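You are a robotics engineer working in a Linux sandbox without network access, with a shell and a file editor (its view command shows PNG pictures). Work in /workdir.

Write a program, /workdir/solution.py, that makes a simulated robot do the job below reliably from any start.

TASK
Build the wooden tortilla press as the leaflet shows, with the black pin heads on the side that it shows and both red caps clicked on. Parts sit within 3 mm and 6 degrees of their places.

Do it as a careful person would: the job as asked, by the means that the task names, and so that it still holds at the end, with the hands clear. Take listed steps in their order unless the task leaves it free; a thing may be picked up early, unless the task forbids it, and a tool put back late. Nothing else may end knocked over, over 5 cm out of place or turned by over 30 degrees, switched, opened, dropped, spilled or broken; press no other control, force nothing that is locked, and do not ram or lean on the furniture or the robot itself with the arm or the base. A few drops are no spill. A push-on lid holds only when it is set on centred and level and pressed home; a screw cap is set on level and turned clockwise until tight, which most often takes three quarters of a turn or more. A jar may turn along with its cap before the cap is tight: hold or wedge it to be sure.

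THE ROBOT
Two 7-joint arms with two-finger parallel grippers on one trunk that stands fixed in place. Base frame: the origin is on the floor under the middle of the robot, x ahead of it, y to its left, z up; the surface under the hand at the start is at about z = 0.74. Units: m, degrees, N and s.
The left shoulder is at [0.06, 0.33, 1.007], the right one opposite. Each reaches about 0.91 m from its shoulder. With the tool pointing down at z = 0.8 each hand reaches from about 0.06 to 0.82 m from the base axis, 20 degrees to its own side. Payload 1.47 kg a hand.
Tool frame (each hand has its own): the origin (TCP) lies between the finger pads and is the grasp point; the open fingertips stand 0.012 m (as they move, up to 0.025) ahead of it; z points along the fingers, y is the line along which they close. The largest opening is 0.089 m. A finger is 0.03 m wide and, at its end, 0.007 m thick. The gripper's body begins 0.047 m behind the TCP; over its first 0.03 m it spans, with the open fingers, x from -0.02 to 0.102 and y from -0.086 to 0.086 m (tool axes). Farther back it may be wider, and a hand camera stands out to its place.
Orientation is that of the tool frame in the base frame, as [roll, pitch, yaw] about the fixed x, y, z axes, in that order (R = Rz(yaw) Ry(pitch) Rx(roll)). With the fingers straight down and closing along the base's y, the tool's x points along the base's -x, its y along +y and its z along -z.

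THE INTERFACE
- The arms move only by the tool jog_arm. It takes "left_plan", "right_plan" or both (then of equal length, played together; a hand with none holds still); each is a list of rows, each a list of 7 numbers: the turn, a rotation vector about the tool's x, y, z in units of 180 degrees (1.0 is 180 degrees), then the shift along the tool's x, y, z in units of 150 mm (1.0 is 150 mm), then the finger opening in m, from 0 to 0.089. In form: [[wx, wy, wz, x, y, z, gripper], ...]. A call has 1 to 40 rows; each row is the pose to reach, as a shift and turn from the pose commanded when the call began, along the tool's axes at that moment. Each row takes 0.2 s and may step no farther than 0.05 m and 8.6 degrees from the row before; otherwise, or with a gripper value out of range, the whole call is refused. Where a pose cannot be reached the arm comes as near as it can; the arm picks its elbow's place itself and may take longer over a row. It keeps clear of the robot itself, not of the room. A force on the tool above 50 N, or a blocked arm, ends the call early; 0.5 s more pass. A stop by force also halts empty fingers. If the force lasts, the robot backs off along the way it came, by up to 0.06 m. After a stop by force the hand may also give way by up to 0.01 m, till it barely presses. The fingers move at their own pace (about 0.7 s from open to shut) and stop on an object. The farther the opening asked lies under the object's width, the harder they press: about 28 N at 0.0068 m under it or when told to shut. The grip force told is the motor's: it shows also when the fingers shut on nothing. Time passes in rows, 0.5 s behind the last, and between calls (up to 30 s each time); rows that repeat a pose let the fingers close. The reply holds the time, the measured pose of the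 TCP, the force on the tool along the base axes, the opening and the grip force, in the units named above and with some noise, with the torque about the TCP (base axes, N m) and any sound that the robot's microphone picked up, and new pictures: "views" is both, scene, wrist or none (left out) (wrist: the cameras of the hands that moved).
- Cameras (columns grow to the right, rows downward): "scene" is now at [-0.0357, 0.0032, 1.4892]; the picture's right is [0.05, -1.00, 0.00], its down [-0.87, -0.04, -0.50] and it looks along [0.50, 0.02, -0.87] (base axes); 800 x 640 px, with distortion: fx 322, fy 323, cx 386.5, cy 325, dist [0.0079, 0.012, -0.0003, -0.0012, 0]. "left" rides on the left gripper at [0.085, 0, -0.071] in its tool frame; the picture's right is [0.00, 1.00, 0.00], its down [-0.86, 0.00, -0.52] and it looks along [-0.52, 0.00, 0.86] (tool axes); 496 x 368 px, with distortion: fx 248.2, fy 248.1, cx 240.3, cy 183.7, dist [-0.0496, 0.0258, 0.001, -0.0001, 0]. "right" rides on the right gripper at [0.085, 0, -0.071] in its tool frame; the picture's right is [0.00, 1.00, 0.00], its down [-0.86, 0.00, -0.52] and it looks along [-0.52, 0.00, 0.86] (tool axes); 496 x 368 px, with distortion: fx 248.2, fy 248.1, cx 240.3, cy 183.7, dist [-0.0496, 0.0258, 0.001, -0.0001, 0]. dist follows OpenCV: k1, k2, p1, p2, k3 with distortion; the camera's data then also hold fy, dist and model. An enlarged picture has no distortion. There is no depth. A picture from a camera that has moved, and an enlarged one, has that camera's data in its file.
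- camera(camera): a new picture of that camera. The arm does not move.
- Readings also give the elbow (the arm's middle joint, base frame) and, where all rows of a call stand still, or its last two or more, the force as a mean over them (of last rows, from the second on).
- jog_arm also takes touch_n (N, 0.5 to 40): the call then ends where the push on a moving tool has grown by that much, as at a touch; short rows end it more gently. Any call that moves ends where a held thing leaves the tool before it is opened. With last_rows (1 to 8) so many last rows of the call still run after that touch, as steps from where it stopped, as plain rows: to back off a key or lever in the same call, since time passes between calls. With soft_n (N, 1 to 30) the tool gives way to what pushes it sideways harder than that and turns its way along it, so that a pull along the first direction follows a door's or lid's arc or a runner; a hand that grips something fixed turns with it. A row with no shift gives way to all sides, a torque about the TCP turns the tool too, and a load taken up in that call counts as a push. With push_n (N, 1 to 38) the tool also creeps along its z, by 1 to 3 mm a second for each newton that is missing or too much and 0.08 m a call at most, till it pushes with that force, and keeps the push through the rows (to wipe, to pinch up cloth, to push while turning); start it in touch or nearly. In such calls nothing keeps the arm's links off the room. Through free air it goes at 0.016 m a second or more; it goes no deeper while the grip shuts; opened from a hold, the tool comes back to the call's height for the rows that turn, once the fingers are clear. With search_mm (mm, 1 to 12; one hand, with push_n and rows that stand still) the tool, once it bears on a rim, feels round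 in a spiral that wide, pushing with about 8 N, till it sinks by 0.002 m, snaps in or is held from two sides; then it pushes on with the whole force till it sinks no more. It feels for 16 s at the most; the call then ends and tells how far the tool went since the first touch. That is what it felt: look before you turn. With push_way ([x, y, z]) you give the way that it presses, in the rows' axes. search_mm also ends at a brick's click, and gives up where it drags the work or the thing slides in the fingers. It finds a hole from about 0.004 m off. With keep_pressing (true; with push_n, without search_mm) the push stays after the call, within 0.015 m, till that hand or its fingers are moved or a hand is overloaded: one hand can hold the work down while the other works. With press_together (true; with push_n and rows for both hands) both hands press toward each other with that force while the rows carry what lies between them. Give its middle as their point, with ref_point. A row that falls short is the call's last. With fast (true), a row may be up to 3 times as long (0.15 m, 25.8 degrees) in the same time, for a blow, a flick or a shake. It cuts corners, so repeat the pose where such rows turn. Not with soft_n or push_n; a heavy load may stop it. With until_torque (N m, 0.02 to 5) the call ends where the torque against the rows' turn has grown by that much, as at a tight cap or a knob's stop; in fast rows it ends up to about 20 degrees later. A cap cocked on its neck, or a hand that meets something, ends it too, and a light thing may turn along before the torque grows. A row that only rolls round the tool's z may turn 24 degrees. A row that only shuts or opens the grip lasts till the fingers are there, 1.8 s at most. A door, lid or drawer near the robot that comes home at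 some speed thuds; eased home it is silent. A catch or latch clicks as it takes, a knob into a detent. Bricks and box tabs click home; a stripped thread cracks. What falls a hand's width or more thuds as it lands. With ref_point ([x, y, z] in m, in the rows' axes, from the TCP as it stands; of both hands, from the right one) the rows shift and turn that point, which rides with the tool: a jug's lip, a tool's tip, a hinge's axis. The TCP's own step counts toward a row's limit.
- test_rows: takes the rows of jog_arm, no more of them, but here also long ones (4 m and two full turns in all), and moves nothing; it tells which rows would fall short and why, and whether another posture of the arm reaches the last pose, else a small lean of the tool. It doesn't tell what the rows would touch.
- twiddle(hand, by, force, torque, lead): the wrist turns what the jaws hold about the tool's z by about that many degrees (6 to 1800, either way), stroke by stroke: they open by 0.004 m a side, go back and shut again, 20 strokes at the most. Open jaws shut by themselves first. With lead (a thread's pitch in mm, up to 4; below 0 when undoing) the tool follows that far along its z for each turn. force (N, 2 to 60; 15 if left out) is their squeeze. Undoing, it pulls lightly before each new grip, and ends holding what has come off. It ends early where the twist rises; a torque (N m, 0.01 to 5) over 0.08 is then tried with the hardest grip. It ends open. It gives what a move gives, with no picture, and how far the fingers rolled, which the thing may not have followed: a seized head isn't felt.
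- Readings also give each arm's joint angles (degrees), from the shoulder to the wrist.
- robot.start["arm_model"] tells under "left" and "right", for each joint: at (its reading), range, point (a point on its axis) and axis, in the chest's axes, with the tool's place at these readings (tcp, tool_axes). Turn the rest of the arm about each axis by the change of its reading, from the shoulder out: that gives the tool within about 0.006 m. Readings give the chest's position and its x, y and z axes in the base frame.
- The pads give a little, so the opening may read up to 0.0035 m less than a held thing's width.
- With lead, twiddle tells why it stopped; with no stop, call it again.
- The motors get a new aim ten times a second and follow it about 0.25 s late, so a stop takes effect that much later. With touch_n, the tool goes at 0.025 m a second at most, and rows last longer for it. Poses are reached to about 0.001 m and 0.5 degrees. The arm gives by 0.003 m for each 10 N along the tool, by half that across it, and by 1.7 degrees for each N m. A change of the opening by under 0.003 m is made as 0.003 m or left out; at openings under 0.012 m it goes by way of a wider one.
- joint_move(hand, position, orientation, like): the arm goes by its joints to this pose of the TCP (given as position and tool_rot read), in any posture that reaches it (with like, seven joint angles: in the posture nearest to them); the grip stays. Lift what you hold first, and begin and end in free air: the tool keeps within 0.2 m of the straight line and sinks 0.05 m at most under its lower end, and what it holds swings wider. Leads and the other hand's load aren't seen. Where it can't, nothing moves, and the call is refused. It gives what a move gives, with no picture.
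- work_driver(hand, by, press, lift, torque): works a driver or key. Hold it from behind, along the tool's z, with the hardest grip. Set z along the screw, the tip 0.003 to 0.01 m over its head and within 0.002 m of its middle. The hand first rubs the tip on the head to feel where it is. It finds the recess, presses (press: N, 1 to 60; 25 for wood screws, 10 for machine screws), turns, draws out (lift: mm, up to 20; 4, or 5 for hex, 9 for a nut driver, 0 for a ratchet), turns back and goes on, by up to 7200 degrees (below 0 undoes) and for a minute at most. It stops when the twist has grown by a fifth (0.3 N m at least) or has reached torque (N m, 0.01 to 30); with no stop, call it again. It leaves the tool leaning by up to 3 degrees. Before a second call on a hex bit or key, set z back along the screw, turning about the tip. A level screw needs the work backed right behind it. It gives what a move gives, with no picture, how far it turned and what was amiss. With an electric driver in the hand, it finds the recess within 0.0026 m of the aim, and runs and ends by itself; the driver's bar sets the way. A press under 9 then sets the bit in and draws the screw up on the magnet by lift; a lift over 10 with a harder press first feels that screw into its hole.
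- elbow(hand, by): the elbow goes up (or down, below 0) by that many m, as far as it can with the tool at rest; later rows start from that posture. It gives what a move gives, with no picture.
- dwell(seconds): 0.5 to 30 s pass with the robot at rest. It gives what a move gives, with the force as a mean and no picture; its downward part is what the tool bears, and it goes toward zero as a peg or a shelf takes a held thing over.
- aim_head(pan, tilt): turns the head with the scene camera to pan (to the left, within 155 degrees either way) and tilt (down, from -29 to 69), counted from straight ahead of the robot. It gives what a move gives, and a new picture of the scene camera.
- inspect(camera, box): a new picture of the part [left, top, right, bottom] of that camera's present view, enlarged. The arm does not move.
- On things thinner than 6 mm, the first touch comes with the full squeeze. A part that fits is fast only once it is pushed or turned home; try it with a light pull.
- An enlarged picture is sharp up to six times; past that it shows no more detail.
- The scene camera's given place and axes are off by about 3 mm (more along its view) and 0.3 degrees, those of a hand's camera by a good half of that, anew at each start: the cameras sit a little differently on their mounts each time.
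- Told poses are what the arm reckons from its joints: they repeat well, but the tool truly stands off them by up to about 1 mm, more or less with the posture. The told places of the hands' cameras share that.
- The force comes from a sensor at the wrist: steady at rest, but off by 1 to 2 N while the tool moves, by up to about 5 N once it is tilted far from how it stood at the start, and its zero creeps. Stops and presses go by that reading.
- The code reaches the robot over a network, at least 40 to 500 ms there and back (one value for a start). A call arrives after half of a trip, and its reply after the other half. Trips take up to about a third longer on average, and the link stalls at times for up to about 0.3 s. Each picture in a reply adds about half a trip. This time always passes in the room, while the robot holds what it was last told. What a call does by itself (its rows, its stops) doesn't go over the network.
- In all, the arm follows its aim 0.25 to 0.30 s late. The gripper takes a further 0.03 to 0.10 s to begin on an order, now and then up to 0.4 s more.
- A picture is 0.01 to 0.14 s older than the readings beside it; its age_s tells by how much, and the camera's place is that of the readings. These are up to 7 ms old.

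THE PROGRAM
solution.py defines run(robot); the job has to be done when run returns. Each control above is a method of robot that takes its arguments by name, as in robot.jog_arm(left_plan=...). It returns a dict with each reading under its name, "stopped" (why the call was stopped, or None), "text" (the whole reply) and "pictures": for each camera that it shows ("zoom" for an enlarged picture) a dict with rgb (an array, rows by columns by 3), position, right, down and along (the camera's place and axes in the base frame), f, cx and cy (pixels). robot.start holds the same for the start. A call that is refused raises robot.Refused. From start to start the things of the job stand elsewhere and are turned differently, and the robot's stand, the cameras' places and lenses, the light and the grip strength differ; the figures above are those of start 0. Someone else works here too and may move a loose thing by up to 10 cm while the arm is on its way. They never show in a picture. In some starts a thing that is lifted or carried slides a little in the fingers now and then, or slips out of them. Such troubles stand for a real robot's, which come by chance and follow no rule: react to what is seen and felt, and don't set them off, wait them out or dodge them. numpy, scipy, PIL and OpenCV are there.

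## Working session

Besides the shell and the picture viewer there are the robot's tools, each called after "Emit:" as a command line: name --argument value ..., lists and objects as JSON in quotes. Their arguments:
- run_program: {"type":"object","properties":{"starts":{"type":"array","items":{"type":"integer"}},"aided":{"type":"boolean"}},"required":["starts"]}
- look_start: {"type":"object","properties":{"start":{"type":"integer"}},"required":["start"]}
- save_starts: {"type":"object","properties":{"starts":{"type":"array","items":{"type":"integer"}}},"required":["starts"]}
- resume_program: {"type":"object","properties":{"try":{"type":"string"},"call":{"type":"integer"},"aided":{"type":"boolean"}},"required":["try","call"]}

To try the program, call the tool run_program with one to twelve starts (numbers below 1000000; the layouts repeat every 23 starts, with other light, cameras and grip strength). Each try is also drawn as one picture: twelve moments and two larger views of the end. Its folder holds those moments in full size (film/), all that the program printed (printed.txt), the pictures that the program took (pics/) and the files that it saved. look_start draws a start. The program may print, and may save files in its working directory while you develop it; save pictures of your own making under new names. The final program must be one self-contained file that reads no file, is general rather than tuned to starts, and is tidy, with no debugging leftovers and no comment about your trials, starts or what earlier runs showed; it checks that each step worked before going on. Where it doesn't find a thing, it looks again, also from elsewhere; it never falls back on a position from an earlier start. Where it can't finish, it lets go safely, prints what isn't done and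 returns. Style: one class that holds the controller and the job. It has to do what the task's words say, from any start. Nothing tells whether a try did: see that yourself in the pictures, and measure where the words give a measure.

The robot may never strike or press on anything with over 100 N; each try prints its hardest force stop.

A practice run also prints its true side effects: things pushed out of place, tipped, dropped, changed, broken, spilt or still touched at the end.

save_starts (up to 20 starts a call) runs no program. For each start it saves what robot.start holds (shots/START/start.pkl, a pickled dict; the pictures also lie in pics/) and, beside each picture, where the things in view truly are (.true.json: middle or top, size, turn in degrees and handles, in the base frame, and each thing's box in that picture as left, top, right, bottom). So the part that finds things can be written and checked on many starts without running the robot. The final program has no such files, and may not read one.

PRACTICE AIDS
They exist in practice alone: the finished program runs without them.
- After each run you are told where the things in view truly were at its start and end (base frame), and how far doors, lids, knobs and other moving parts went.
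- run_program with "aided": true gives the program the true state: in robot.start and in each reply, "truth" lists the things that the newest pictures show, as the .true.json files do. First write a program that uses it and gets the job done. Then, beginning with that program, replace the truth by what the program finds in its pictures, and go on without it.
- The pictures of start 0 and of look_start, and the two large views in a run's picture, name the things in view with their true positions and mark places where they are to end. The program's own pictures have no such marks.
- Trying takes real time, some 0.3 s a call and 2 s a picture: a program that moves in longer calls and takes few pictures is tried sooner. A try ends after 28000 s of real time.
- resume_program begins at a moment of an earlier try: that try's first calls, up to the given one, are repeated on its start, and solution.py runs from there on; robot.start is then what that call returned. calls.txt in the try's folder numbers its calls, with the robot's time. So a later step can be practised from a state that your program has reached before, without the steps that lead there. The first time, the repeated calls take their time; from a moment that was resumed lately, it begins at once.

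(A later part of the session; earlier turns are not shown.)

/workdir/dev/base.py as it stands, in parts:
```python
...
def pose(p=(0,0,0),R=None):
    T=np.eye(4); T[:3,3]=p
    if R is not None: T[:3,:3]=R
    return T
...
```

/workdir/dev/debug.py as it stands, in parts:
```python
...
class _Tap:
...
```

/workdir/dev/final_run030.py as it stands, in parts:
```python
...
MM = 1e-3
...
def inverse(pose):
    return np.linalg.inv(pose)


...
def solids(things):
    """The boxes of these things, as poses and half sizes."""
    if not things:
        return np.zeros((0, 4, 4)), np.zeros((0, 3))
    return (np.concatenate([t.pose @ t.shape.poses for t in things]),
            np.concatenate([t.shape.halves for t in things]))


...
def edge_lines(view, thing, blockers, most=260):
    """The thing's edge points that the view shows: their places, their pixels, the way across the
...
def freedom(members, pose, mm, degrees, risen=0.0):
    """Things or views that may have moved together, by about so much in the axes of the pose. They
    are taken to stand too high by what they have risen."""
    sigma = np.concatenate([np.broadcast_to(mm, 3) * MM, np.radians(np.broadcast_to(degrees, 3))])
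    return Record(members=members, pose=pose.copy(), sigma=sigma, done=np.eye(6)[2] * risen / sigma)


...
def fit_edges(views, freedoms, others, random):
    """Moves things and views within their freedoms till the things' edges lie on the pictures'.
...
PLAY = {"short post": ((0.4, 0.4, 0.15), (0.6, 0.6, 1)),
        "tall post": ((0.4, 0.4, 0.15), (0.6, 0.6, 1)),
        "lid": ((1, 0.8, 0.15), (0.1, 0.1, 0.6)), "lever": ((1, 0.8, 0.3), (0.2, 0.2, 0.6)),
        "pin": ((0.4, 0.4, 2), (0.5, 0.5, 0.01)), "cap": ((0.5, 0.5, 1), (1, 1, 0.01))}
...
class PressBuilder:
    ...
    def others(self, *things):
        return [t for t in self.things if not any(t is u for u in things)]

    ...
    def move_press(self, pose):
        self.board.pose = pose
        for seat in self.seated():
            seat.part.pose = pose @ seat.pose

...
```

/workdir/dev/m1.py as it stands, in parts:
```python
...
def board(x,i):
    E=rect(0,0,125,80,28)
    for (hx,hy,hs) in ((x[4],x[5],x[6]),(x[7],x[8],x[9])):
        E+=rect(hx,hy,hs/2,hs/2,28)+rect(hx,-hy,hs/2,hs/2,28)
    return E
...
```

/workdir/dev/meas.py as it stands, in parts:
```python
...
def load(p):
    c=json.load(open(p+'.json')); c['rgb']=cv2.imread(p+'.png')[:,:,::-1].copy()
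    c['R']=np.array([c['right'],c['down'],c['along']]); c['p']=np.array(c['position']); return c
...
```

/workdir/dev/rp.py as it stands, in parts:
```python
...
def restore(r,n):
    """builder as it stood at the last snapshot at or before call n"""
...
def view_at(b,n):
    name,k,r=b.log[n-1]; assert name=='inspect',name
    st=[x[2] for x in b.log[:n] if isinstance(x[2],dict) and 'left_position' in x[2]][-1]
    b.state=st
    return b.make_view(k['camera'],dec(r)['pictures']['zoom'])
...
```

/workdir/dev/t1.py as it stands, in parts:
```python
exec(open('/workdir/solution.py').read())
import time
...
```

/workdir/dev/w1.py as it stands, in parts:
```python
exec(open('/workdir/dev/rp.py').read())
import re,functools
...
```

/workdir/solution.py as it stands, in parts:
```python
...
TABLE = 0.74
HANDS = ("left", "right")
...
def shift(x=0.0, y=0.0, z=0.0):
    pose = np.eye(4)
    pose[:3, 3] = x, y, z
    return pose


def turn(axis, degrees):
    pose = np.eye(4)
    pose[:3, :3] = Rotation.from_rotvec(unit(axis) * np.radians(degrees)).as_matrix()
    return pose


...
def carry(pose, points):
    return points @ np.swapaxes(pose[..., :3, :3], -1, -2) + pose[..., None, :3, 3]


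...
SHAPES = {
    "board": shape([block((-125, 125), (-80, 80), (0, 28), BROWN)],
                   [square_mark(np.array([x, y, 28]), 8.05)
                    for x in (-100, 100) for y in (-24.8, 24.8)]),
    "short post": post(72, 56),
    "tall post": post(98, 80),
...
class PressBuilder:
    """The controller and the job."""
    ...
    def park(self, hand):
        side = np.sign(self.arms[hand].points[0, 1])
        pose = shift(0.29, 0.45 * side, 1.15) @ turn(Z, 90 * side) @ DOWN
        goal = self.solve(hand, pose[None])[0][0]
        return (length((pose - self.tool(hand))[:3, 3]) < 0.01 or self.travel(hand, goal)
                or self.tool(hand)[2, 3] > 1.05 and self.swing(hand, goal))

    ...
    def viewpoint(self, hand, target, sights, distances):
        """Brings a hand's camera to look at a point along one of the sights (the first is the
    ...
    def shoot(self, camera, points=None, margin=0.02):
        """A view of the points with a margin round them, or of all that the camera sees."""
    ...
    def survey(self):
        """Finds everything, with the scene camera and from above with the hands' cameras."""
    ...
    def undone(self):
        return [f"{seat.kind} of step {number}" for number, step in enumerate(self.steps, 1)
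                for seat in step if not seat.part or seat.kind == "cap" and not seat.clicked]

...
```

```bash
cd /workdir; sed -n 560,721p solution.py
```

```text
        pixels, depth = project(view, points)
        u, v = np.moveaxis(np.rint(np.clip(pixels, -1, 9999)).astype(int), -1, 0)
        rows, columns = view.depth.shape
        inside = (u >= 0) & (u < columns) & (v >= 0) & (v < rows)
        u, v = u * inside, v * inside
        facing = np.maximum((unit(view.pose[:3, 3] - points) * normals).sum(-1), 0)
        nearness = (view.pose[2, 3] - TABLE) / np.maximum(view.pose[2, 3] - points[..., 2], 0.1)
        weight = area * facing * nearness ** 2 * (inside & (depth < view.depth[v, u]))
        if len(shape.halves) > 1:
            eyes = carry(inverse(poses), view.pose[None, :3, 3])[:, 0]
            entries = ray_entries(eyes, shape.skin[pick], shape.poses[:1], shape.halves[:1])
            weight *= (entries > 1) | (shape.skin_of[pick] == 0)
        score += (weight * view.evidence[shape.colour[pick], v, u]).sum(1)
        seen += weight.sum(1)
    return score, seen


def edge_lines(view, thing, blockers, most=260):
    """The thing's edge points that the view shows: their places, their pixels, the way across the
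    edge in the picture (outward at an outline), and the colour inside."""
    shape, eye = thing.shape, view.pose[:3, 3]
    toward = unit(carry(inverse(thing.pose), eye[None]) - shape.edge)
    a, b = (toward * shape.side_a).sum(1), (toward * shape.side_b).sum(1)
    outline = (a > 0) != (b > 0)
    points = carry(thing.pose, shape.edge)
    pixels, depth = project(view, points)
    size = np.array(view.light.shape[1::-1])
    keep = (outline | shape.crease & (np.minimum(a, b) > 0.03)) & (depth > 0.03)
    keep = np.flatnonzero(keep & ((pixels > 4) & (pixels < size - 5)).all(1))
    own = ray_entries(eye, points[keep], thing.pose @ shape.poses, shape.halves)
    own[shape.edge_of[keep], np.arange(len(keep))] = np.inf
    entries = np.vstack([own, ray_entries(eye, points[keep], *blockers)])
    keep = keep[~((entries > 0) & (entries < 1 - 1.5 * MM / depth[keep])).any(0)]
    spans = length(np.cross(shape.along[keep], toward[keep]))
    keep = keep[np.diff(np.rint(spans.cumsum() * most / max(most, spans.sum())), prepend=0) > 0]

    def in_picture(ways):
        ahead = points[keep] + MM * ways[keep] @ thing.pose[:3, :3].T
        return project(view, ahead)[0] - pixels[keep]

    along = unit(in_picture(shape.along))
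    across = along[:, ::-1] * [1, -1]
    across[(across * in_picture(shape.side_a + shape.side_b)).sum(1) < 0] *= -1
    return Record(view=view, thing=thing, points=points[keep], pixels=pixels[keep], across=across,
                  along=along, depth=depth[keep], outline=outline[keep],
                  colour=shape.colours[shape.edge_of[keep]])


STEPS = np.arange(-32, 33)


def edge_profiles(lines, step):
    """Along each line across an edge: how likely each step is the edge, and its exact place."""
    view = lines.view
    spots = (lines.pixels[:, None, None] + step * STEPS[:, None, None] * lines.across[:, None, None]
             + np.arange(-3, 4, 1.5)[:, None] * lines.along[:, None, None]).astype(np.float32)
    flat = spots.reshape(len(spots), -1, 2)
    light = cv2.remap(cv2.GaussianBlur(view.light, (0, 0), 0.4 + 0.4 * step), flat, None,
                      cv2.INTER_LINEAR, borderMode=cv2.BORDER_REPLICATE)
    slope = length(np.gradient(light.reshape(*spots.shape[:3], 3).mean(2), axis=1))
    before, after = np.roll(slope, 1, 1), np.roll(slope, -1, 1)
    bend = np.maximum(4 * slope - 2 * before - 2 * after, 1e-9)
    places = STEPS + np.clip((after - before) / bend, -0.5, 0.5)
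    floor = np.maximum(3 * np.median(slope, 1, keepdims=True), 0.025)
    strength = (slope >= np.maximum(before, after)) * slope ** 2 / (slope ** 2 + floor ** 2)
    u, v = np.clip(np.rint(spots[:, :, 2]), 0, np.array(view.light.shape[1::-1]) - 1).astype(int).T
    share = np.clip(view.says[lines.colour, v, u].T + 1, 0, 1)
    inside, outside = np.roll(share, 3, 1), np.roll(share, -3, 1)
    agree = np.where(lines.outline[:, None], inside, np.maximum(inside, outside))
    strength[:, [0, -1]] = 0
    return strength * (0.4 + 0.6 * np.sqrt(agree)), places * step


def freedom(members, pose, mm, degrees, risen=0.0):
    """Things or views that may have moved together, by about so much in the axes of the pose. They
    are taken to stand too high by what they have risen."""
    sigma = np.concatenate([np.broadcast_to(mm, 3) * MM, np.radians(np.broadcast_to(degrees, 3))])
    return Record(members=members, pose=pose.copy(), sigma=sigma, done=np.eye(6)[2] * risen / sigma)


def edge_cues(view, thing, others, freedoms, reach):
    """Where a view shows edges near the thing's, and how each freedom shifts these across."""
    blockers = [t for t in others if t is not thing and (t.kind, thing.kind) != ("rest", "pin")]
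    lines = edge_lines(view, thing, solids(blockers + view.arms))
    if len(lines.points) < 3:
        return None
    rate = lines.across @ view.pose[:3, :2].T * view.f
    rate -= ((lines.pixels - view.centre) * lines.across).sum(1)[:, None] * view.pose[:3, 2]
    rate /= lines.depth[:, None]
    rates = np.hstack([
        (any(m is thing for m in f.members) - any(m is view for m in f.members)) * f.sigma
        * np.hstack([rate @ f.pose[:3, :3],
                     np.cross(lines.points - f.pose[:3, 3], rate) @ f.pose[:3, :3]])
        for f in freedoms])
    step = max(1.0, reach * np.percentile(length(rates), 80) / 12)
    strength, places = edge_profiles(lines, step)
    return dict(rates=rates, strength=strength, places=places, steps=np.full(len(rate), step),
                blur=np.hypot(0.7 * step, 0.3 * MM * view.f / lines.depth),
                owner=np.full(len(rate), id(thing)), axes=(unit(rate) @ thing.pose[:3, :3]) ** 2)


def rough_move(cues, done, reach, random):
    """The best of many random moves, tried for one freedom after the other."""
    move = np.zeros(len(done))
    for scale, first in itertools.product((reach, reach / 3), range(0, len(done), 6)):
        own = np.s_[first:first + 6]
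        rows = np.flatnonzero(cues.rates[:, own].any(1))
        rows = rows[::len(rows) // 500 + 1]
        if not len(rows):
            continue
        rates = cues.rates[rows] / cues.steps[rows, None]
        width = max(1.0, 0.22 * scale * np.median(length(rates[:, own])))
        bells = np.exp(-0.5 * ((STEPS[:, None] - STEPS) / width) ** 2)
        wide = (cues.strength[rows, None] * bells).max(2)
        trials = np.tile(move, (1200, 1))
        trials[1:, own] += scale * 1.2 * random.standard_normal((1199, 6))
        cells = np.clip(np.rint(trials @ rates.T), -32, 32).astype(int) + 32
        found = wide[np.arange(len(rows)), cells].sum(1) / max(len(rows), 60)
        move = trials[np.argmax(found - 0.006 * ((trials + done) ** 2).sum(1))]
    return move


def fine_move(cues, done, move):
    """Improves a move by weighted least squares; also tells how well each point then fits."""
    every = np.arange(len(cues.rates))
    for slack in (2.5, 2.0, 1.5, 1.2, 1.0, 1.0):
        miss = (cues.places - (cues.rates @ move)[:, None]) / cues.blur[:, None]
        fitting = cues.strength * np.exp(-0.5 * (miss / slack / 1.5) ** 2)
        best = fitting.argmax(1)
        weighted = cues.rates.T * fitting[every, best] / cues.blur ** 2 / 6
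        move = np.linalg.solve(weighted @ cues.rates + np.eye(len(move)),
                               weighted @ cues.places[every, best] - done)
    return move, fitting.max(1)


def fit_edges(views, freedoms, others, random):
    """Moves things and views within their freedoms till the things' edges lie on the pictures'.
    Each moved thing is told how many of its edge points are shown, the share of them that was found
    (its support), and the least such share among the edges that cross one of its axes."""
    things = list({id(m): m for f in freedoms for m in f.members if hasattr(m, "shape")}.values())
    for thing in things:
        thing.support = thing.least = thing.shown = 0
    for reach in (1.0, 0.25, 0.0):
        sets = [found for view, thing in itertools.product(views, things)
                if (found := edge_cues(view, thing, things + others, freedoms, reach))]
        if not sets:
            return
        cues = Record(**{name: np.concatenate([s[name] for s in sets]) for name in sets[0]})
        done = np.concatenate([f.done for f in freedoms])
        move = rough_move(cues, done, reach, random) if reach else 0 * done
        move, fitting = fine_move(cues, done, move)
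        for f, step in zip(freedoms, move.reshape(-1, 6)):
            change = f.pose @ nudge(step * f.sigma) @ inverse(f.pose)
            f.done, f.pose = f.done + step, change @ f.pose
            for member in f.members:
                member.pose = change @ member.pose
    for thing in things:
        found, axes = fitting[cues.owner == id(thing)], cues.axes[cues.owner == id(thing)]
        thing.shown, thing.support = len(found), found.sum() / max(len(found), 1)
        thing.least = ((found @ axes + thing.support) / (axes.sum(0) + 1)).min()
```

Emit:
save_starts --starts '[151]'

```text
shots/151: start.pkl, pics/000_scene.true.json, pics/000_right.true.json, pics/000_left.true.json
```

```bash
cd /workdir/dev; cat debug.py; cat rp.py; grep -n "self.note(" *.py | cut -c1-170; sed -n 1,14p ../solution.py
```

```text
import pickle as _pk, time as _tm, os as _os
np.set_printoptions(precision=3, suppress=True, linewidth=200)
_LOG = []
def _fmt(a):
    if isinstance(a, np.ndarray) and a.shape == (6,) and abs(a[:3]).max() < .05 and abs(a[3:]).max() < .5:
        return '[%s | %s]' % (' '.join('%.1f' % v for v in a[:3] * 1e3), ' '.join('%.1f' % v for v in np.degrees(a[3:])))
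    if isinstance(a, list): return '[' + ' '.join(map(_fmt, a)) + ']'
    if isinstance(a, tuple): return ':'.join(map(_fmt, a))
    return str(a)[:70]
def _draw(v, things):
    im = v.rgb.copy()
    for t in things:
        l = edge_lines(v, t, solids([u for u in things if u is not t and not (u.kind == 'rest' and t.kind == 'pin')] + v.arms), 9999)
        for p in l.pixels: cv2.circle(im, tuple(np.int32(p * 16)), 8, (0, 255, 255), -1, cv2.LINE_AA, 4)
    return im
class _Tap:
    def __init__(s, robot): s.r, s.start, s.Refused, s.log, s.n = robot, robot.start, robot.Refused, [], 0
    def __getattr__(s, name):
        def call(**k):
            s.n += 1
            try: r = getattr(s.r, name)(**k)
            except s.Refused as e:
                s.log.append((name, k, str(e))); s.b.note('REFUSED', name, str(e)[:70], str(e)[70:140]); raise
            s.log.append((name, k, dict(r, pictures={n: dict(p, rgb=cv2.imencode('.png', p['rgb'])[1]) for n, p in r['pictures'].items()})))
            if 'text' in r:
                x = [l for l in r['text'].split('\n') if 'heard' in l or 'reach' in l]
                if x or (r.get('stopped') and 'touch_n' not in k): s.b.note('TEXT', name, r.get('stopped'), *x)
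            return r
        return call
def _note(self, *a):
    if a[0] == 'setback' and not isinstance(a[1], RuntimeError):
        import traceback; traceback.print_exc()
    with open('log.txt', 'a') as f: f.write('%d ' % self.robot.n + ' '.join(map(_fmt, a)) + '\n')
    v = getattr(self, '_view', None)
    if a[0] in ('load', 'press', 'part', 'grip') and v is not None:
        cv2.imwrite('v%03d_%s.jpg' % (self.robot.n, a[0]), _draw(v, self.things)[:, :, ::-1])
PressBuilder.note = _note
_shoot, _survey = PressBuilder.shoot, PressBuilder.survey
_SNAPS = []
def _snap(self, tag):
    ts = self.things + [p for p in self.load.values() if p] + [s.part for s in self.seats if s.part] + ([self.board] if self.board else [])
    for t in ts: t.shape = None
    d = {k: v for k, v in self.__dict__.items() if k not in ('robot', 'troubles', '_view_set', 'heights', 'arms', 'lenses', '_view', 'state')}
    d['state'] = {k: v for k, v in self.state.items() if k != 'pictures'}
    _SNAPS.append((self.robot.n, tag, _pk.dumps(d)))
    for t in ts: t.shape = SHAPES[t.kind]
_plan = PressBuilder.plan
def _pl(self, *a):
    _snap(self, 'plan'); t = _tm.process_time()
    try: return _plan(self, *a)
    finally: self._pt = _tm.process_time() - t
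PressBuilder.plan = _pl
def _sh(self, *a, **k):
    _snap(self, 'shoot')
    self._view = _shoot(self, *a, **k); return self._view
def _sv(self):
    t = _tm.process_time(); _survey(self); vs = self._view_set; del self._view_set
    self.note('survey', len(vs), '%.0fs' % (_tm.process_time() - t), [_fmt(between(np.eye(4), e)) for e in self.camera_errors.values()])
    self.note('things', [(t.kind[:3], '%.3f,%.3f,%.3f' % tuple(t.pose[:3, 3]), 'z%.1f' % t.pose[2, 2], '%.2f' % t.support) for t in self.things])
    ims = [cv2.resize(_draw(v, self.things), (600, 460), interpolation=cv2.INTER_AREA) for v in vs]
    ims += [ims[0] * 0] * (len(ims) % 2)
    cv2.imwrite('v%03d_survey.jpg' % self.robot.n, np.vstack([np.hstack(ims[i:i + 2]) for i in range(0, len(ims), 2)])[:, :, ::-1])
    return vs
_explain = PressBuilder.explain
def _ex(self, views, *a):
    self._view_set = views
    return _explain(self, views, *a)
PressBuilder.shoot, PressBuilder.survey, PressBuilder.explain = _sh, _sv, _ex
def run(robot):
    tap = _Tap(robot); tap.b = b = PressBuilder(tap)
    try: b.run()
    finally:
        _pk.dump((robot.start, tap.log), open('tape.pkl', 'wb')); _pk.dump(_SNAPS, open('snaps.pkl', 'wb'))
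import sys,time,pickle,glob,os
exec(''.join(open(f'/workdir/dev/{f}.py').read() for f in ('geo','grips','sight','motion','vision','plan','job','util')))
exec(open('/workdir/dev/lab.py').read().split("for f in ('geo','grips','sight','motion','vision','plan','util')))")[1])
PressBuilder.note=lambda self,*a:None
def rundir(r): return sorted(glob.glob(f'/workdir/runs/{r}' if '_' in str(r) else f'/workdir/runs/*_start{r}'))[-1]
def tape(r):
    start,log=pickle.load(open(rundir(r)+'/tape.pkl','rb'))
    return start,log
def dec(r): return dict(r,pictures={n:dict(p,rgb=cv2.imdecode(p['rgb'],1)) for n,p in r['pictures'].items()})
def restore(r,n):
    """builder as it stood at the last snapshot at or before call n"""
    start,log=tape(r); snaps=pickle.load(open(rundir(r)+'/snaps.pkl','rb'))
    k=max(i for i,s in enumerate(snaps) if s[0]<=n); m,tag,blob=snaps[k]
    b=PressBuilder(Record(start=start,Refused=KeyError)); d=pickle.loads(blob)
    b.__dict__.update(d)
    for t in b.things+[p for p in b.load.values() if p]+[s.part for s in b.seats if s.part]+([b.board] if b.board else []): t.shape=SHAPES[t.kind]
    b.log=log; b.n=m; b.tag=tag
    return b
def view_at(b,n):
    name,k,r=b.log[n-1]; assert name=='inspect',name
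    st=[x[2] for x in b.log[:n] if isinstance(x[2],dict) and 'left_position' in x[2]][-1]
    b.state=st
    return b.make_view(k['camera'],dec(r)['pictures']['zoom'])
def scored(v,t,others=()):
    im=cv2.resize(v.rgb,None,fx=1.5,fy=1.5); l=edge_lines(v,t,solids(list(others)+v.arms)); s,p=edge_profiles(l,1.0)
    blur=np.hypot(.7,.3*MM*v.f/l.depth); f=(s*np.exp(-.5*(p/blur[:,None]/1.5)**2)).max(1)
    for q,x in zip(l.pixels*1.5+.25,f): cv2.circle(im,tuple(np.int32(q*16)),40,(int(255*(1-x)),int(255*x),0),-1,cv2.LINE_AA,4)
    return im
debug.py:60:    self.note('survey', len(vs), '%.0fs' % (_tm.process_time() - t), [_fmt(between(np.eye(4), e)) for e in self.camera_errors.values()])
debug.py:61:    self.note('things', [(t.kind[:3], '%.3f,%.3f,%.3f' % tuple(t.pose[:3, 3]), 'z%.1f' % t.pose[2, 2], '%.2f' % t.support) for t in self.things])
job.py:54:        self.note("taken", part.kind, part.width, setattr(part, "grip", grip))
job.py:92:        self.note("shove", kind, hand, shove.start[:3, 2:].T.ravel(), (shove.goal - shove.start)[:3, 3])
job.py:162:            self.note("fed", part.kind, count, round(left() * 1e3, 1), self.force(hand), self.state["stopped"])
job.py:204:        self.note("prop", seat.kind, between(self.tool(hand), self.board.pose @ grip), self.state["stopped"])
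job.py:231:            self.note("squeeze", round(force, 1), [round(advance(h) * 1e3, 1) for h in ways], seat.clicked)
job.py:247:        self.note("seated", seat.kind, round(part.support, 2), part.shown, miss)
job.py:279:                self.note("move", move.part.kind, move.hand, round(move.cost, 1), bool(move.seat), (move.take.pose @ move.grip)[:3, 2:].T.ravel(), (move.put.po
job.py:334:                self.note("setback", trouble)
vision.py:210:            self.note("review", seat.kind, part.shown, round(part.support, 2), round(part.score / (part.seen + 1), 2))
vision.py:357:        self.note("grip", part.kind, round(part.support, 2), round(part.least, 2), part.shown)
vision.py:383:        self.note("load", part.kind, [round(f.merit, 2) for f in fits], between(inverse(part.grip), part.in_hand))
vision.py:394:        self.note("press", round(support, 2), between(before, self.board.pose), [(t.kind[:3], t.shown, round(t.support, 2)) for t in [self.board] + [s.part 
vision.py:414:        self.note("part", part.kind, [round(w.support, 2) for w in ways], round(best.least, 2), best.shown, between(part.pose, best.pose))
"""Builds the wooden tortilla press with both arms.

Every part is known by its shape. The cameras find the parts by fitting these shapes to the
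pictures, an arm model picks grips and paths that touch nothing else, and each joint is aimed
by measuring the held part and its seat in the same picture. Lengths are in m unless marked.
"""
import itertools
from types import SimpleNamespace as Record

import cv2
import numpy as np
from scipy.sparse.csgraph import dijkstra
from scipy.spatial.transform import Rotation
```

```bash
cd /workdir/dev; cat > mkend <<'E'
#!/bin/bash
# mkend START x y turn codefile : resume build for a finished press, then runs the code with b
cd /workdir/dev; ./mk; python3 - "$@" <<'P'
import sys,pickle,base64,zlib
s,x,y,a,code=sys.argv[1:6]
start=pickle.load(open(f'/workdir/shots/{s}/start.pkl','rb'))
start.pop('truth',None)
for p in start['pictures'].values(): p['rgb']=p['rgb']*0
body=''.join('        '+l for l in open(code))
open('/workdir/solution.py','a').write(f'''
_RES={base64.b64encode(zlib.compress(pickle.dumps(start)))!r}
def run(robot):
    import base64, zlib
    start = _pk.loads(zlib.decompress(base64.b64decode(_RES)))
    tap = _Tap(robot); tap.start = start; tap.b = b = PressBuilder(tap)
    b.state = robot.start
    b.opening = {{h: min(0.089, b.state[h + "_width"]) for h in HANDS}}
    b.board = Record(kind="board", shape=SHAPES["board"], pose=shift({x}, {y}, TABLE) @ turn(Z, {a}))
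    for s in b.seats:
        s.part = Record(kind=s.kind, shape=SHAPES[s.kind], pose=b.board.pose @ s.pose); s.clicked = s.kind == "cap"
    b.things = [b.board] + [s.part for s in b.seats]; b.tried = [("cap", "left", None)]
    def truth():
        r = robot.camera(camera="scene"); T = r.get("truth") or []
        with open("truth.txt", "a") as f: f.write(repr((tap.n, T)) + "\\n")
    try:
{body}
    finally:
        _pk.dump((start, tap.log), open('tape.pkl', 'wb')); _pk.dump(_SNAPS, open('snaps.pkl', 'wb'))
''')
P
E
chmod +x mkend
cat > /tmp/code.py <<'E'
truth()
b.survey()
print("undone", b.undone())
for s in b.seats:
    if s.kind == "pin":
        target = carry(b.board.pose, s.joint[None])[0]
        x = b.board.pose[:3, 0] * np.sign(b.board.pose[0, 0])
        for hand in HANDS:
            for leans in ((0, 0.2, 0.4, 0.7), (0.5, 0.7, 0.3)):
                ok = b.viewpoint(hand, target, [a * x - Z for a in leans], (0.22, 0.28))
                if ok: b.shoot(hand, target[None], 0.09); b.note("shot", hand, s.joint)
                else: b.note("no view", hand)
            b.park(hand)
truth()
E
./mkend 151 0.701 0.128 188 /tmp/code.py
```

```text
built
```

Emit:
resume_program --try "030_start151" --call 474 --aided true

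```text
start 151: the program ran to its end; ended at 984 s after 38 calls; force stops 0; side effects: none; picture: runs/032_start151/film.png
truly, at the start (base frame, m): press board middle [0.7, 0.123, 0.754], turned 96.0 degrees; short hinge post middle [0.808, 0.533, 0.776], turned -46.0 degrees; short hinge post middle [0.362, 0.325, 0.776], turned -23.0 degrees; tall lever post middle [0.497, 0.288, 0.789], turned 119.0 degrees; tall lever post middle [0.726, 0.441, 0.789], turned -43.0 degrees; painted press lid middle [0.678, -0.106, 0.762], turned -88.0 degrees; press lever middle [0.695, -0.381, 0.752], turned -176.0 degrees; steel pin middle [0.636, 0.428, 0.756], turned 7.0 degrees; steel pin middle [0.576, 0.422, 0.756], turned 7.0 degrees; red end cap middle [0.83, 0.321, 0.749], turned -36.0 degrees; red end cap middle [0.734, 0.366, 0.749], turned 144.0 degrees; leaflet middle [0.385, 0.016, 0.873], turned 79.0 degrees; pin rest middle [0.606, 0.42, 0.748], turned 97.0 degrees; parts block middle [0.67, 0.27, 0.753], turned 90.0 degrees
truly, at the end (base frame, m): press board middle [0.701, 0.128, 0.754], turned 98.0 degrees; short hinge post middle [0.606, 0.089, 0.78], turned -82.0 degrees; short hinge post middle [0.598, 0.138, 0.78], turned -82.0 degrees; tall lever post middle [0.803, 0.12, 0.793], turned -82.0 degrees; tall lever post middle [0.796, 0.168, 0.793], turned -81.0 degrees; painted press lid middle [0.685, 0.125, 0.79], turned 98.0 degrees; press lever middle [0.687, 0.127, 0.824], turned 99.0 degrees; steel pin middle [0.602, 0.116, 0.799], turned 9.0 degrees; steel pin middle [0.798, 0.149, 0.824], turned -179.0 degrees; red end cap middle [0.805, 0.102, 0.825], turned -171.0 degrees; red end cap middle [0.609, 0.07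, 0.799], turned 9.0 degrees
undone []
```

```bash
cd /workdir; ls runs/032_start151 runs/032_start151/pics; cut -c1-220 runs/032_start151/log.txt; head -1 runs/032_start151/truth.txt | cut -c1-2600
```

```text
runs/032_start151:
calls.txt
film
film.png
log.txt
pics
printed.txt
snaps.pkl
solution.py
tape.pkl
truth.txt
v012_survey.jpg

runs/032_start151/pics:
514_scene.json
514_scene.png
515_scene.json
515_scene.png
516_zoom.json
516_zoom.png
517_zoom.json
517_zoom.png
518_zoom.json
518_zoom.png
520_zoom.json
520_zoom.png
521_zoom.json
521_zoom.png
524_zoom.json
524_zoom.png
525_zoom.json
525_zoom.png
528_zoom.json
528_zoom.png
530_zoom.json
530_zoom.png
534_zoom.json
534_zoom.png
536_zoom.json
536_zoom.png
540_zoom.json
540_zoom.png
542_zoom.json
542_zoom.png
547_zoom.json
547_zoom.png
549_zoom.json
549_zoom.png
552_scene.json
552_scene.png
4 review cap 73 0.72 0.12
12 review cap 177 0.58 0.55
12 survey 5 11s [[0.7 -3.3 -2.2 | -0.2 0.0 0.2] [0.5 -1.2 0.2 | 0.0 0.0 0.0] [0.5 1.1 0.3 | 0.0 0.0 0.0]]
12 things [lea:0.477,-0.003,0.740:z1.0:0.73 boa:0.702,0.128,0.740:z1.0:0.74 sho:0.600,0.138,0.744:z1.0:0.82 sho:0.607,0.089,0.744:z1.0:0.84 tal:0.797,0.167,0.744:z1.0:0.84 tal:0.805,0.118,0.744:z1.0:0.70 lid:0.702,0.128,
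14 shot left [0.1  0.   0.06]
16 shot left [0.1  0.   0.06]
20 shot right [0.1  0.   0.06]
22 shot right [0.1  0.   0.06]
26 shot left [-0.1    0.     0.084]
28 shot left [-0.1    0.     0.084]
32 shot right [-0.1    0.     0.084]
34 shot right [-0.1    0.     0.084]
(0, [{'name': 'press board', 'centre': [0.701, 0.128, 0.754], 'size': [0.16, 0.25, 0.028], 'yaw': 98.0, 'tilt': 0, 'foot_top_z': [0.74, 0.768]}, {'name': 'short hinge post', 'centre': [0.606, 0.089, 0.78], 'size': [0.018, 0.034, 0.072], 'yaw': -82.0, 'tilt': 0, 'foot_top_z': [0.744, 0.816]}, {'name': 'short hinge post', 'centre': [0.598, 0.138, 0.78], 'size': [0.018, 0.034, 0.072], 'yaw': -82.0, 'tilt': 0, 'foot_top_z': [0.744, 0.816]}, {'name': 'tall lever post', 'centre': [0.803, 0.12, 0.793], 'size': [0.018, 0.034, 0.098], 'yaw': -82.0, 'tilt': 2, 'foot_top_z': [0.744, 0.842]}, {'name': 'tall lever post', 'centre': [0.796, 0.168, 0.793], 'size': [0.018, 0.034, 0.098], 'yaw': -81.0, 'tilt': 1, 'foot_top_z': [0.744, 0.842]}, {'name': 'painted press lid', 'centre': [0.685, 0.125, 0.79], 'size': [0.16, 0.192, 0.044], 'yaw': 98.0, 'tilt': 0, 'foot_top_z': [0.768, 0.812]}, {'name': 'press lever', 'centre': [0.687, 0.127, 0.824], 'size': [0.03, 0.262, 0.024], 'yaw': 99.0, 'tilt': 0, 'foot_top_z': [0.812, 0.836]}, {'name': 'steel pin', 'centre': [0.602, 0.116, 0.799], 'size': [0.022, 0.022, 0.097], 'yaw': 9.0, 'tilt': 90, 'foot_top_z': [0.784, 0.814]}, {'name': 'steel pin', 'centre': [0.798, 0.149, 0.824], 'size': [0.022, 0.022, 0.097], 'yaw': -179.0, 'tilt': 89, 'foot_top_z': [0.81, 0.838]}, {'name': 'red end cap', 'centre': [0.805, 0.102, 0.825], 'size': [0.022, 0.022, 0.018], 'yaw': -171.0, 'tilt': 89, 'foot_top_z': [0.809, 0.841]}, {'name': 'red end cap', 'centre': [0.609, 0.07, 0.799], 'size': [0.022, 0.022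, 0.018], 'yaw': 9.0, 'tilt': 90, 'foot_top_z': [0.785, 0.813]}])
```

```bash
cd /workdir/dev; export OMP_NUM_THREADS=1 OPENBLAS_NUM_THREADS=1; cat > x1.py <<'E'
exec(open('/workdir/dev/rp.py').read())
R=sys.argv[1]; ims=[]
for n in map(int,sys.argv[2:]):
    b=restore(R,n-1); v=view_at(b,n)
    print(n,'cam',v.camera,np.round(carry(inverse(b.board.pose),v.pose[None,:3,3])[0],3))
    parts=[b.board]+[s.part for s in b.seats]; fr=[]
    b.move_press(b.board.pose)
    for s in b.seats:
        if s.kind=='cap': continue
        if s.kind=='pin':
            cap=b.seats[b.seats.index(s)+1] if False else [c for c in b.seats if c.kind=='cap' and c.guides[0] is s][0]
            fr.append(freedom([s.part,cap.part],b.board.pose@shift(*s.joint),(0.5,3,0.6),(1,0.01,0.6)))
            fr.append(freedom([cap.part],cap.part.pose,(0.2,0.2,0.5),(0.5,0.5,0.01)))
        elif 'post' in s.kind: fr.append(freedom([s.part],s.part.pose,(0.4,0.4,0.15),(1.5,0.8,1)))
        else: fr.append(freedom([s.part],s.part.pose,*PLAY[s.kind]))
    whole=freedom(parts,b.board.pose,(3,3,0.7),(0.12,0.12,1),b.board.pose[2,3]-TABLE)
    fit_edges([v],[whole]+fr,b.others(*parts),b.random)
    print('  board',b.board.shown,round(b.board.support,2),round(b.board.least,2),np.round(b.board.pose[:3,3],4),round(np.degrees(np.arctan2(*b.board.pose[1::-1,0])),2))
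    for s in b.seats:
        if s.part.shown>10:
            m=(inverse(b.board.pose)@s.part.pose@inverse(s.pose)); j=s.joint if 'post' not in s.kind else s.joint+(56 if 'short' in s.kind else 80)*MM*Z
            print('  ',s.kind,s.part.shown,round(s.part.support,2),np.round((carry(m,j[None])[0]-j)*1e3,1),np.round(np.degrees(Rotation.from_matrix(m[:3,:3]).as_rotvec()),1))
    im=v.rgb.copy()
    for t in parts:
        l=edge_lines(v,t,solids([u for u in parts if u is not t]+v.arms),9999)
        for p in l.pixels: cv2.circle(im,tuple(np.int32(p*16)),8,(0,255,255),-1,cv2.LINE_AA,4)
    ims.append(cv2.resize(im,(520,520)))
ims+=[ims[0]*0]*(len(ims)%2)
cv2.imwrite('/tmp/x1.jpg',np.vstack([np.hstack(ims[i:i+2]) for i in range(0,len(ims),2)])[:,:,::-1])
E
python x1.py 032_start151 14 20 2>&1 | tail -30;  python x1.py 032_start151 26 28 32 34
```

```text
14 cam left [ 0.099 -0.002  0.28 ]
  board 32 0.84 0.79 [0.701 0.128 0.741] -171.36
   short post 64 0.88 [ 0.1  0.2 -0. ] [-0.1  0.   0.1]
   short post 54 0.97 [ 0.1 -0.3 -0. ] [ 0.2  0.  -0.2]
   lid 76 0.77 [-1.2  0.5 -0. ] [-0.  -0.   0.1]
   pin 48 0.73 [-0.6  0.5  0.1] [ 0.4 -0.  -0.1]
   cap 77 0.78 [-0.6  0.7  0.5] [ 0.5 -0.  -0. ]
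   lever 161 0.62 [ 0.2 -0.9 -0.1] [ 0.  -0.2  0.3]
20 cam right [0.099 0.    0.281]
  board 32 0.87 0.84 [0.702 0.129 0.74 ] -171.46
   short post 64 0.92 [ 0.1  0.3 -0. ] [-0.2  0.1  0.1]
   short post 54 0.96 [ 0.1 -0.1 -0. ] [ 0.1  0.1 -0.2]
   lid 79 0.82 [-1.2  0.7 -0. ] [-0.  0. -0.]
   pin 48 0.69 [-0.6  0.6  0.2] [ 0.4  0.  -0.1]
   cap 77 0.77 [-0.6  0.8  0.5] [ 0.4  0.  -0. ]
   lever 165 0.61 [ 1.5 -1.7 -0. ] [ 0.  -0.   0.7]
26 cam left [-0.099 -0.002  0.305]
  board 38 0.85 0.77 [0.702 0.128 0.74 ] -171.34
   tall post 59 0.98 [-0.1 -1.7 -0. ] [ 1.2 -0.   0.2]
   tall post 60 0.95 [ 0. -2. -0.] [1.3 0.  0.1]
   lid 63 0.8 [-0.8  0.5 -0. ] [ 0. -0. -0.]
   lever 50 0.97 [ 0.1 -2.  -0. ] [ 0.  -0.   0.7]
   pin 48 0.78 [ 0.4 -2.4  0.4] [-0.2 -0.  -0.3]
   cap 71 0.78 [ 0.7 -1.6  0.3] [-0.3 -0.  -0.3]
28 cam left [-0.002 -0.001  0.281]
  board 12 0.85 0.83 [0.701 0.128 0.74 ] -171.35
   tall post 63 0.92 [-0.5 -1.7 -0. ] [ 1.3 -0.3  0.4]
   tall post 69 0.91 [-0.4 -2.  -0. ] [ 1.4 -0.3 -0.2]
   lid 38 0.75 [-0.1  0.2 -0. ] [ 0.  -0.  -0.1]
   lever 51 0.95 [-0.2 -2.1 -0. ] [ 0.  -0.   0.6]
   pin 48 0.84 [ 0.2 -2.5  0.4] [-0.   0.   0.2]
   cap 71 0.87 [ 0.1 -1.7  0.4] [-0.1  0.   0.3]
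32 cam right [ 0.003 -0.002  0.344]
  board 14 0.89 0.89 [0.701 0.128 0.74 ] -171.4
   tall post 67 0.91 [-0.4 -1.4 -0. ] [ 1.1 -0.2  0.3]
   tall post 71 0.88 [-0.2 -1.8 -0. ] [ 1.2 -0.1 -0.2]
   lid 48 0.79 [-0.3  0.3 -0. ] [ 0.  -0.  -0.1]
   lever 52 0.96 [-0.1 -1.8 -0. ] [ 0.  -0.   0.6]
   pin 49 0.83 [ 0.2 -2.5  0.2] [ 0.4 -0.  -0.1]
   cap 71 0.82 [ 0.3 -1.9  0.5] [ 0.4 -0.  -0.1]
34 cam right [ 0.06  -0.     0.314]
  board 12 0.92 0.91 [0.701 0.129 0.74 ] -171.58
   tall post 72 0.89 [-0.3 -1.3 -0. ] [ 1.  -0.2  0.6]
   tall post 60 0.92 [-0.2 -1.6 -0. ] [ 1.1 -0.1 -0.1]
   lid 34 0.82 [-0.9 -0.5  0. ] [-0.   0.   0.1]
   lever 52 0.92 [ 0.1 -1.3  0. ] [0.  0.  0.6]
   pin 49 0.82 [ 0.3 -2.3  0.1] [0.7 0.  0.1]
   cap 71 0.82 [ 0.2 -1.8  0.6] [0.7 0.  0.1]
```

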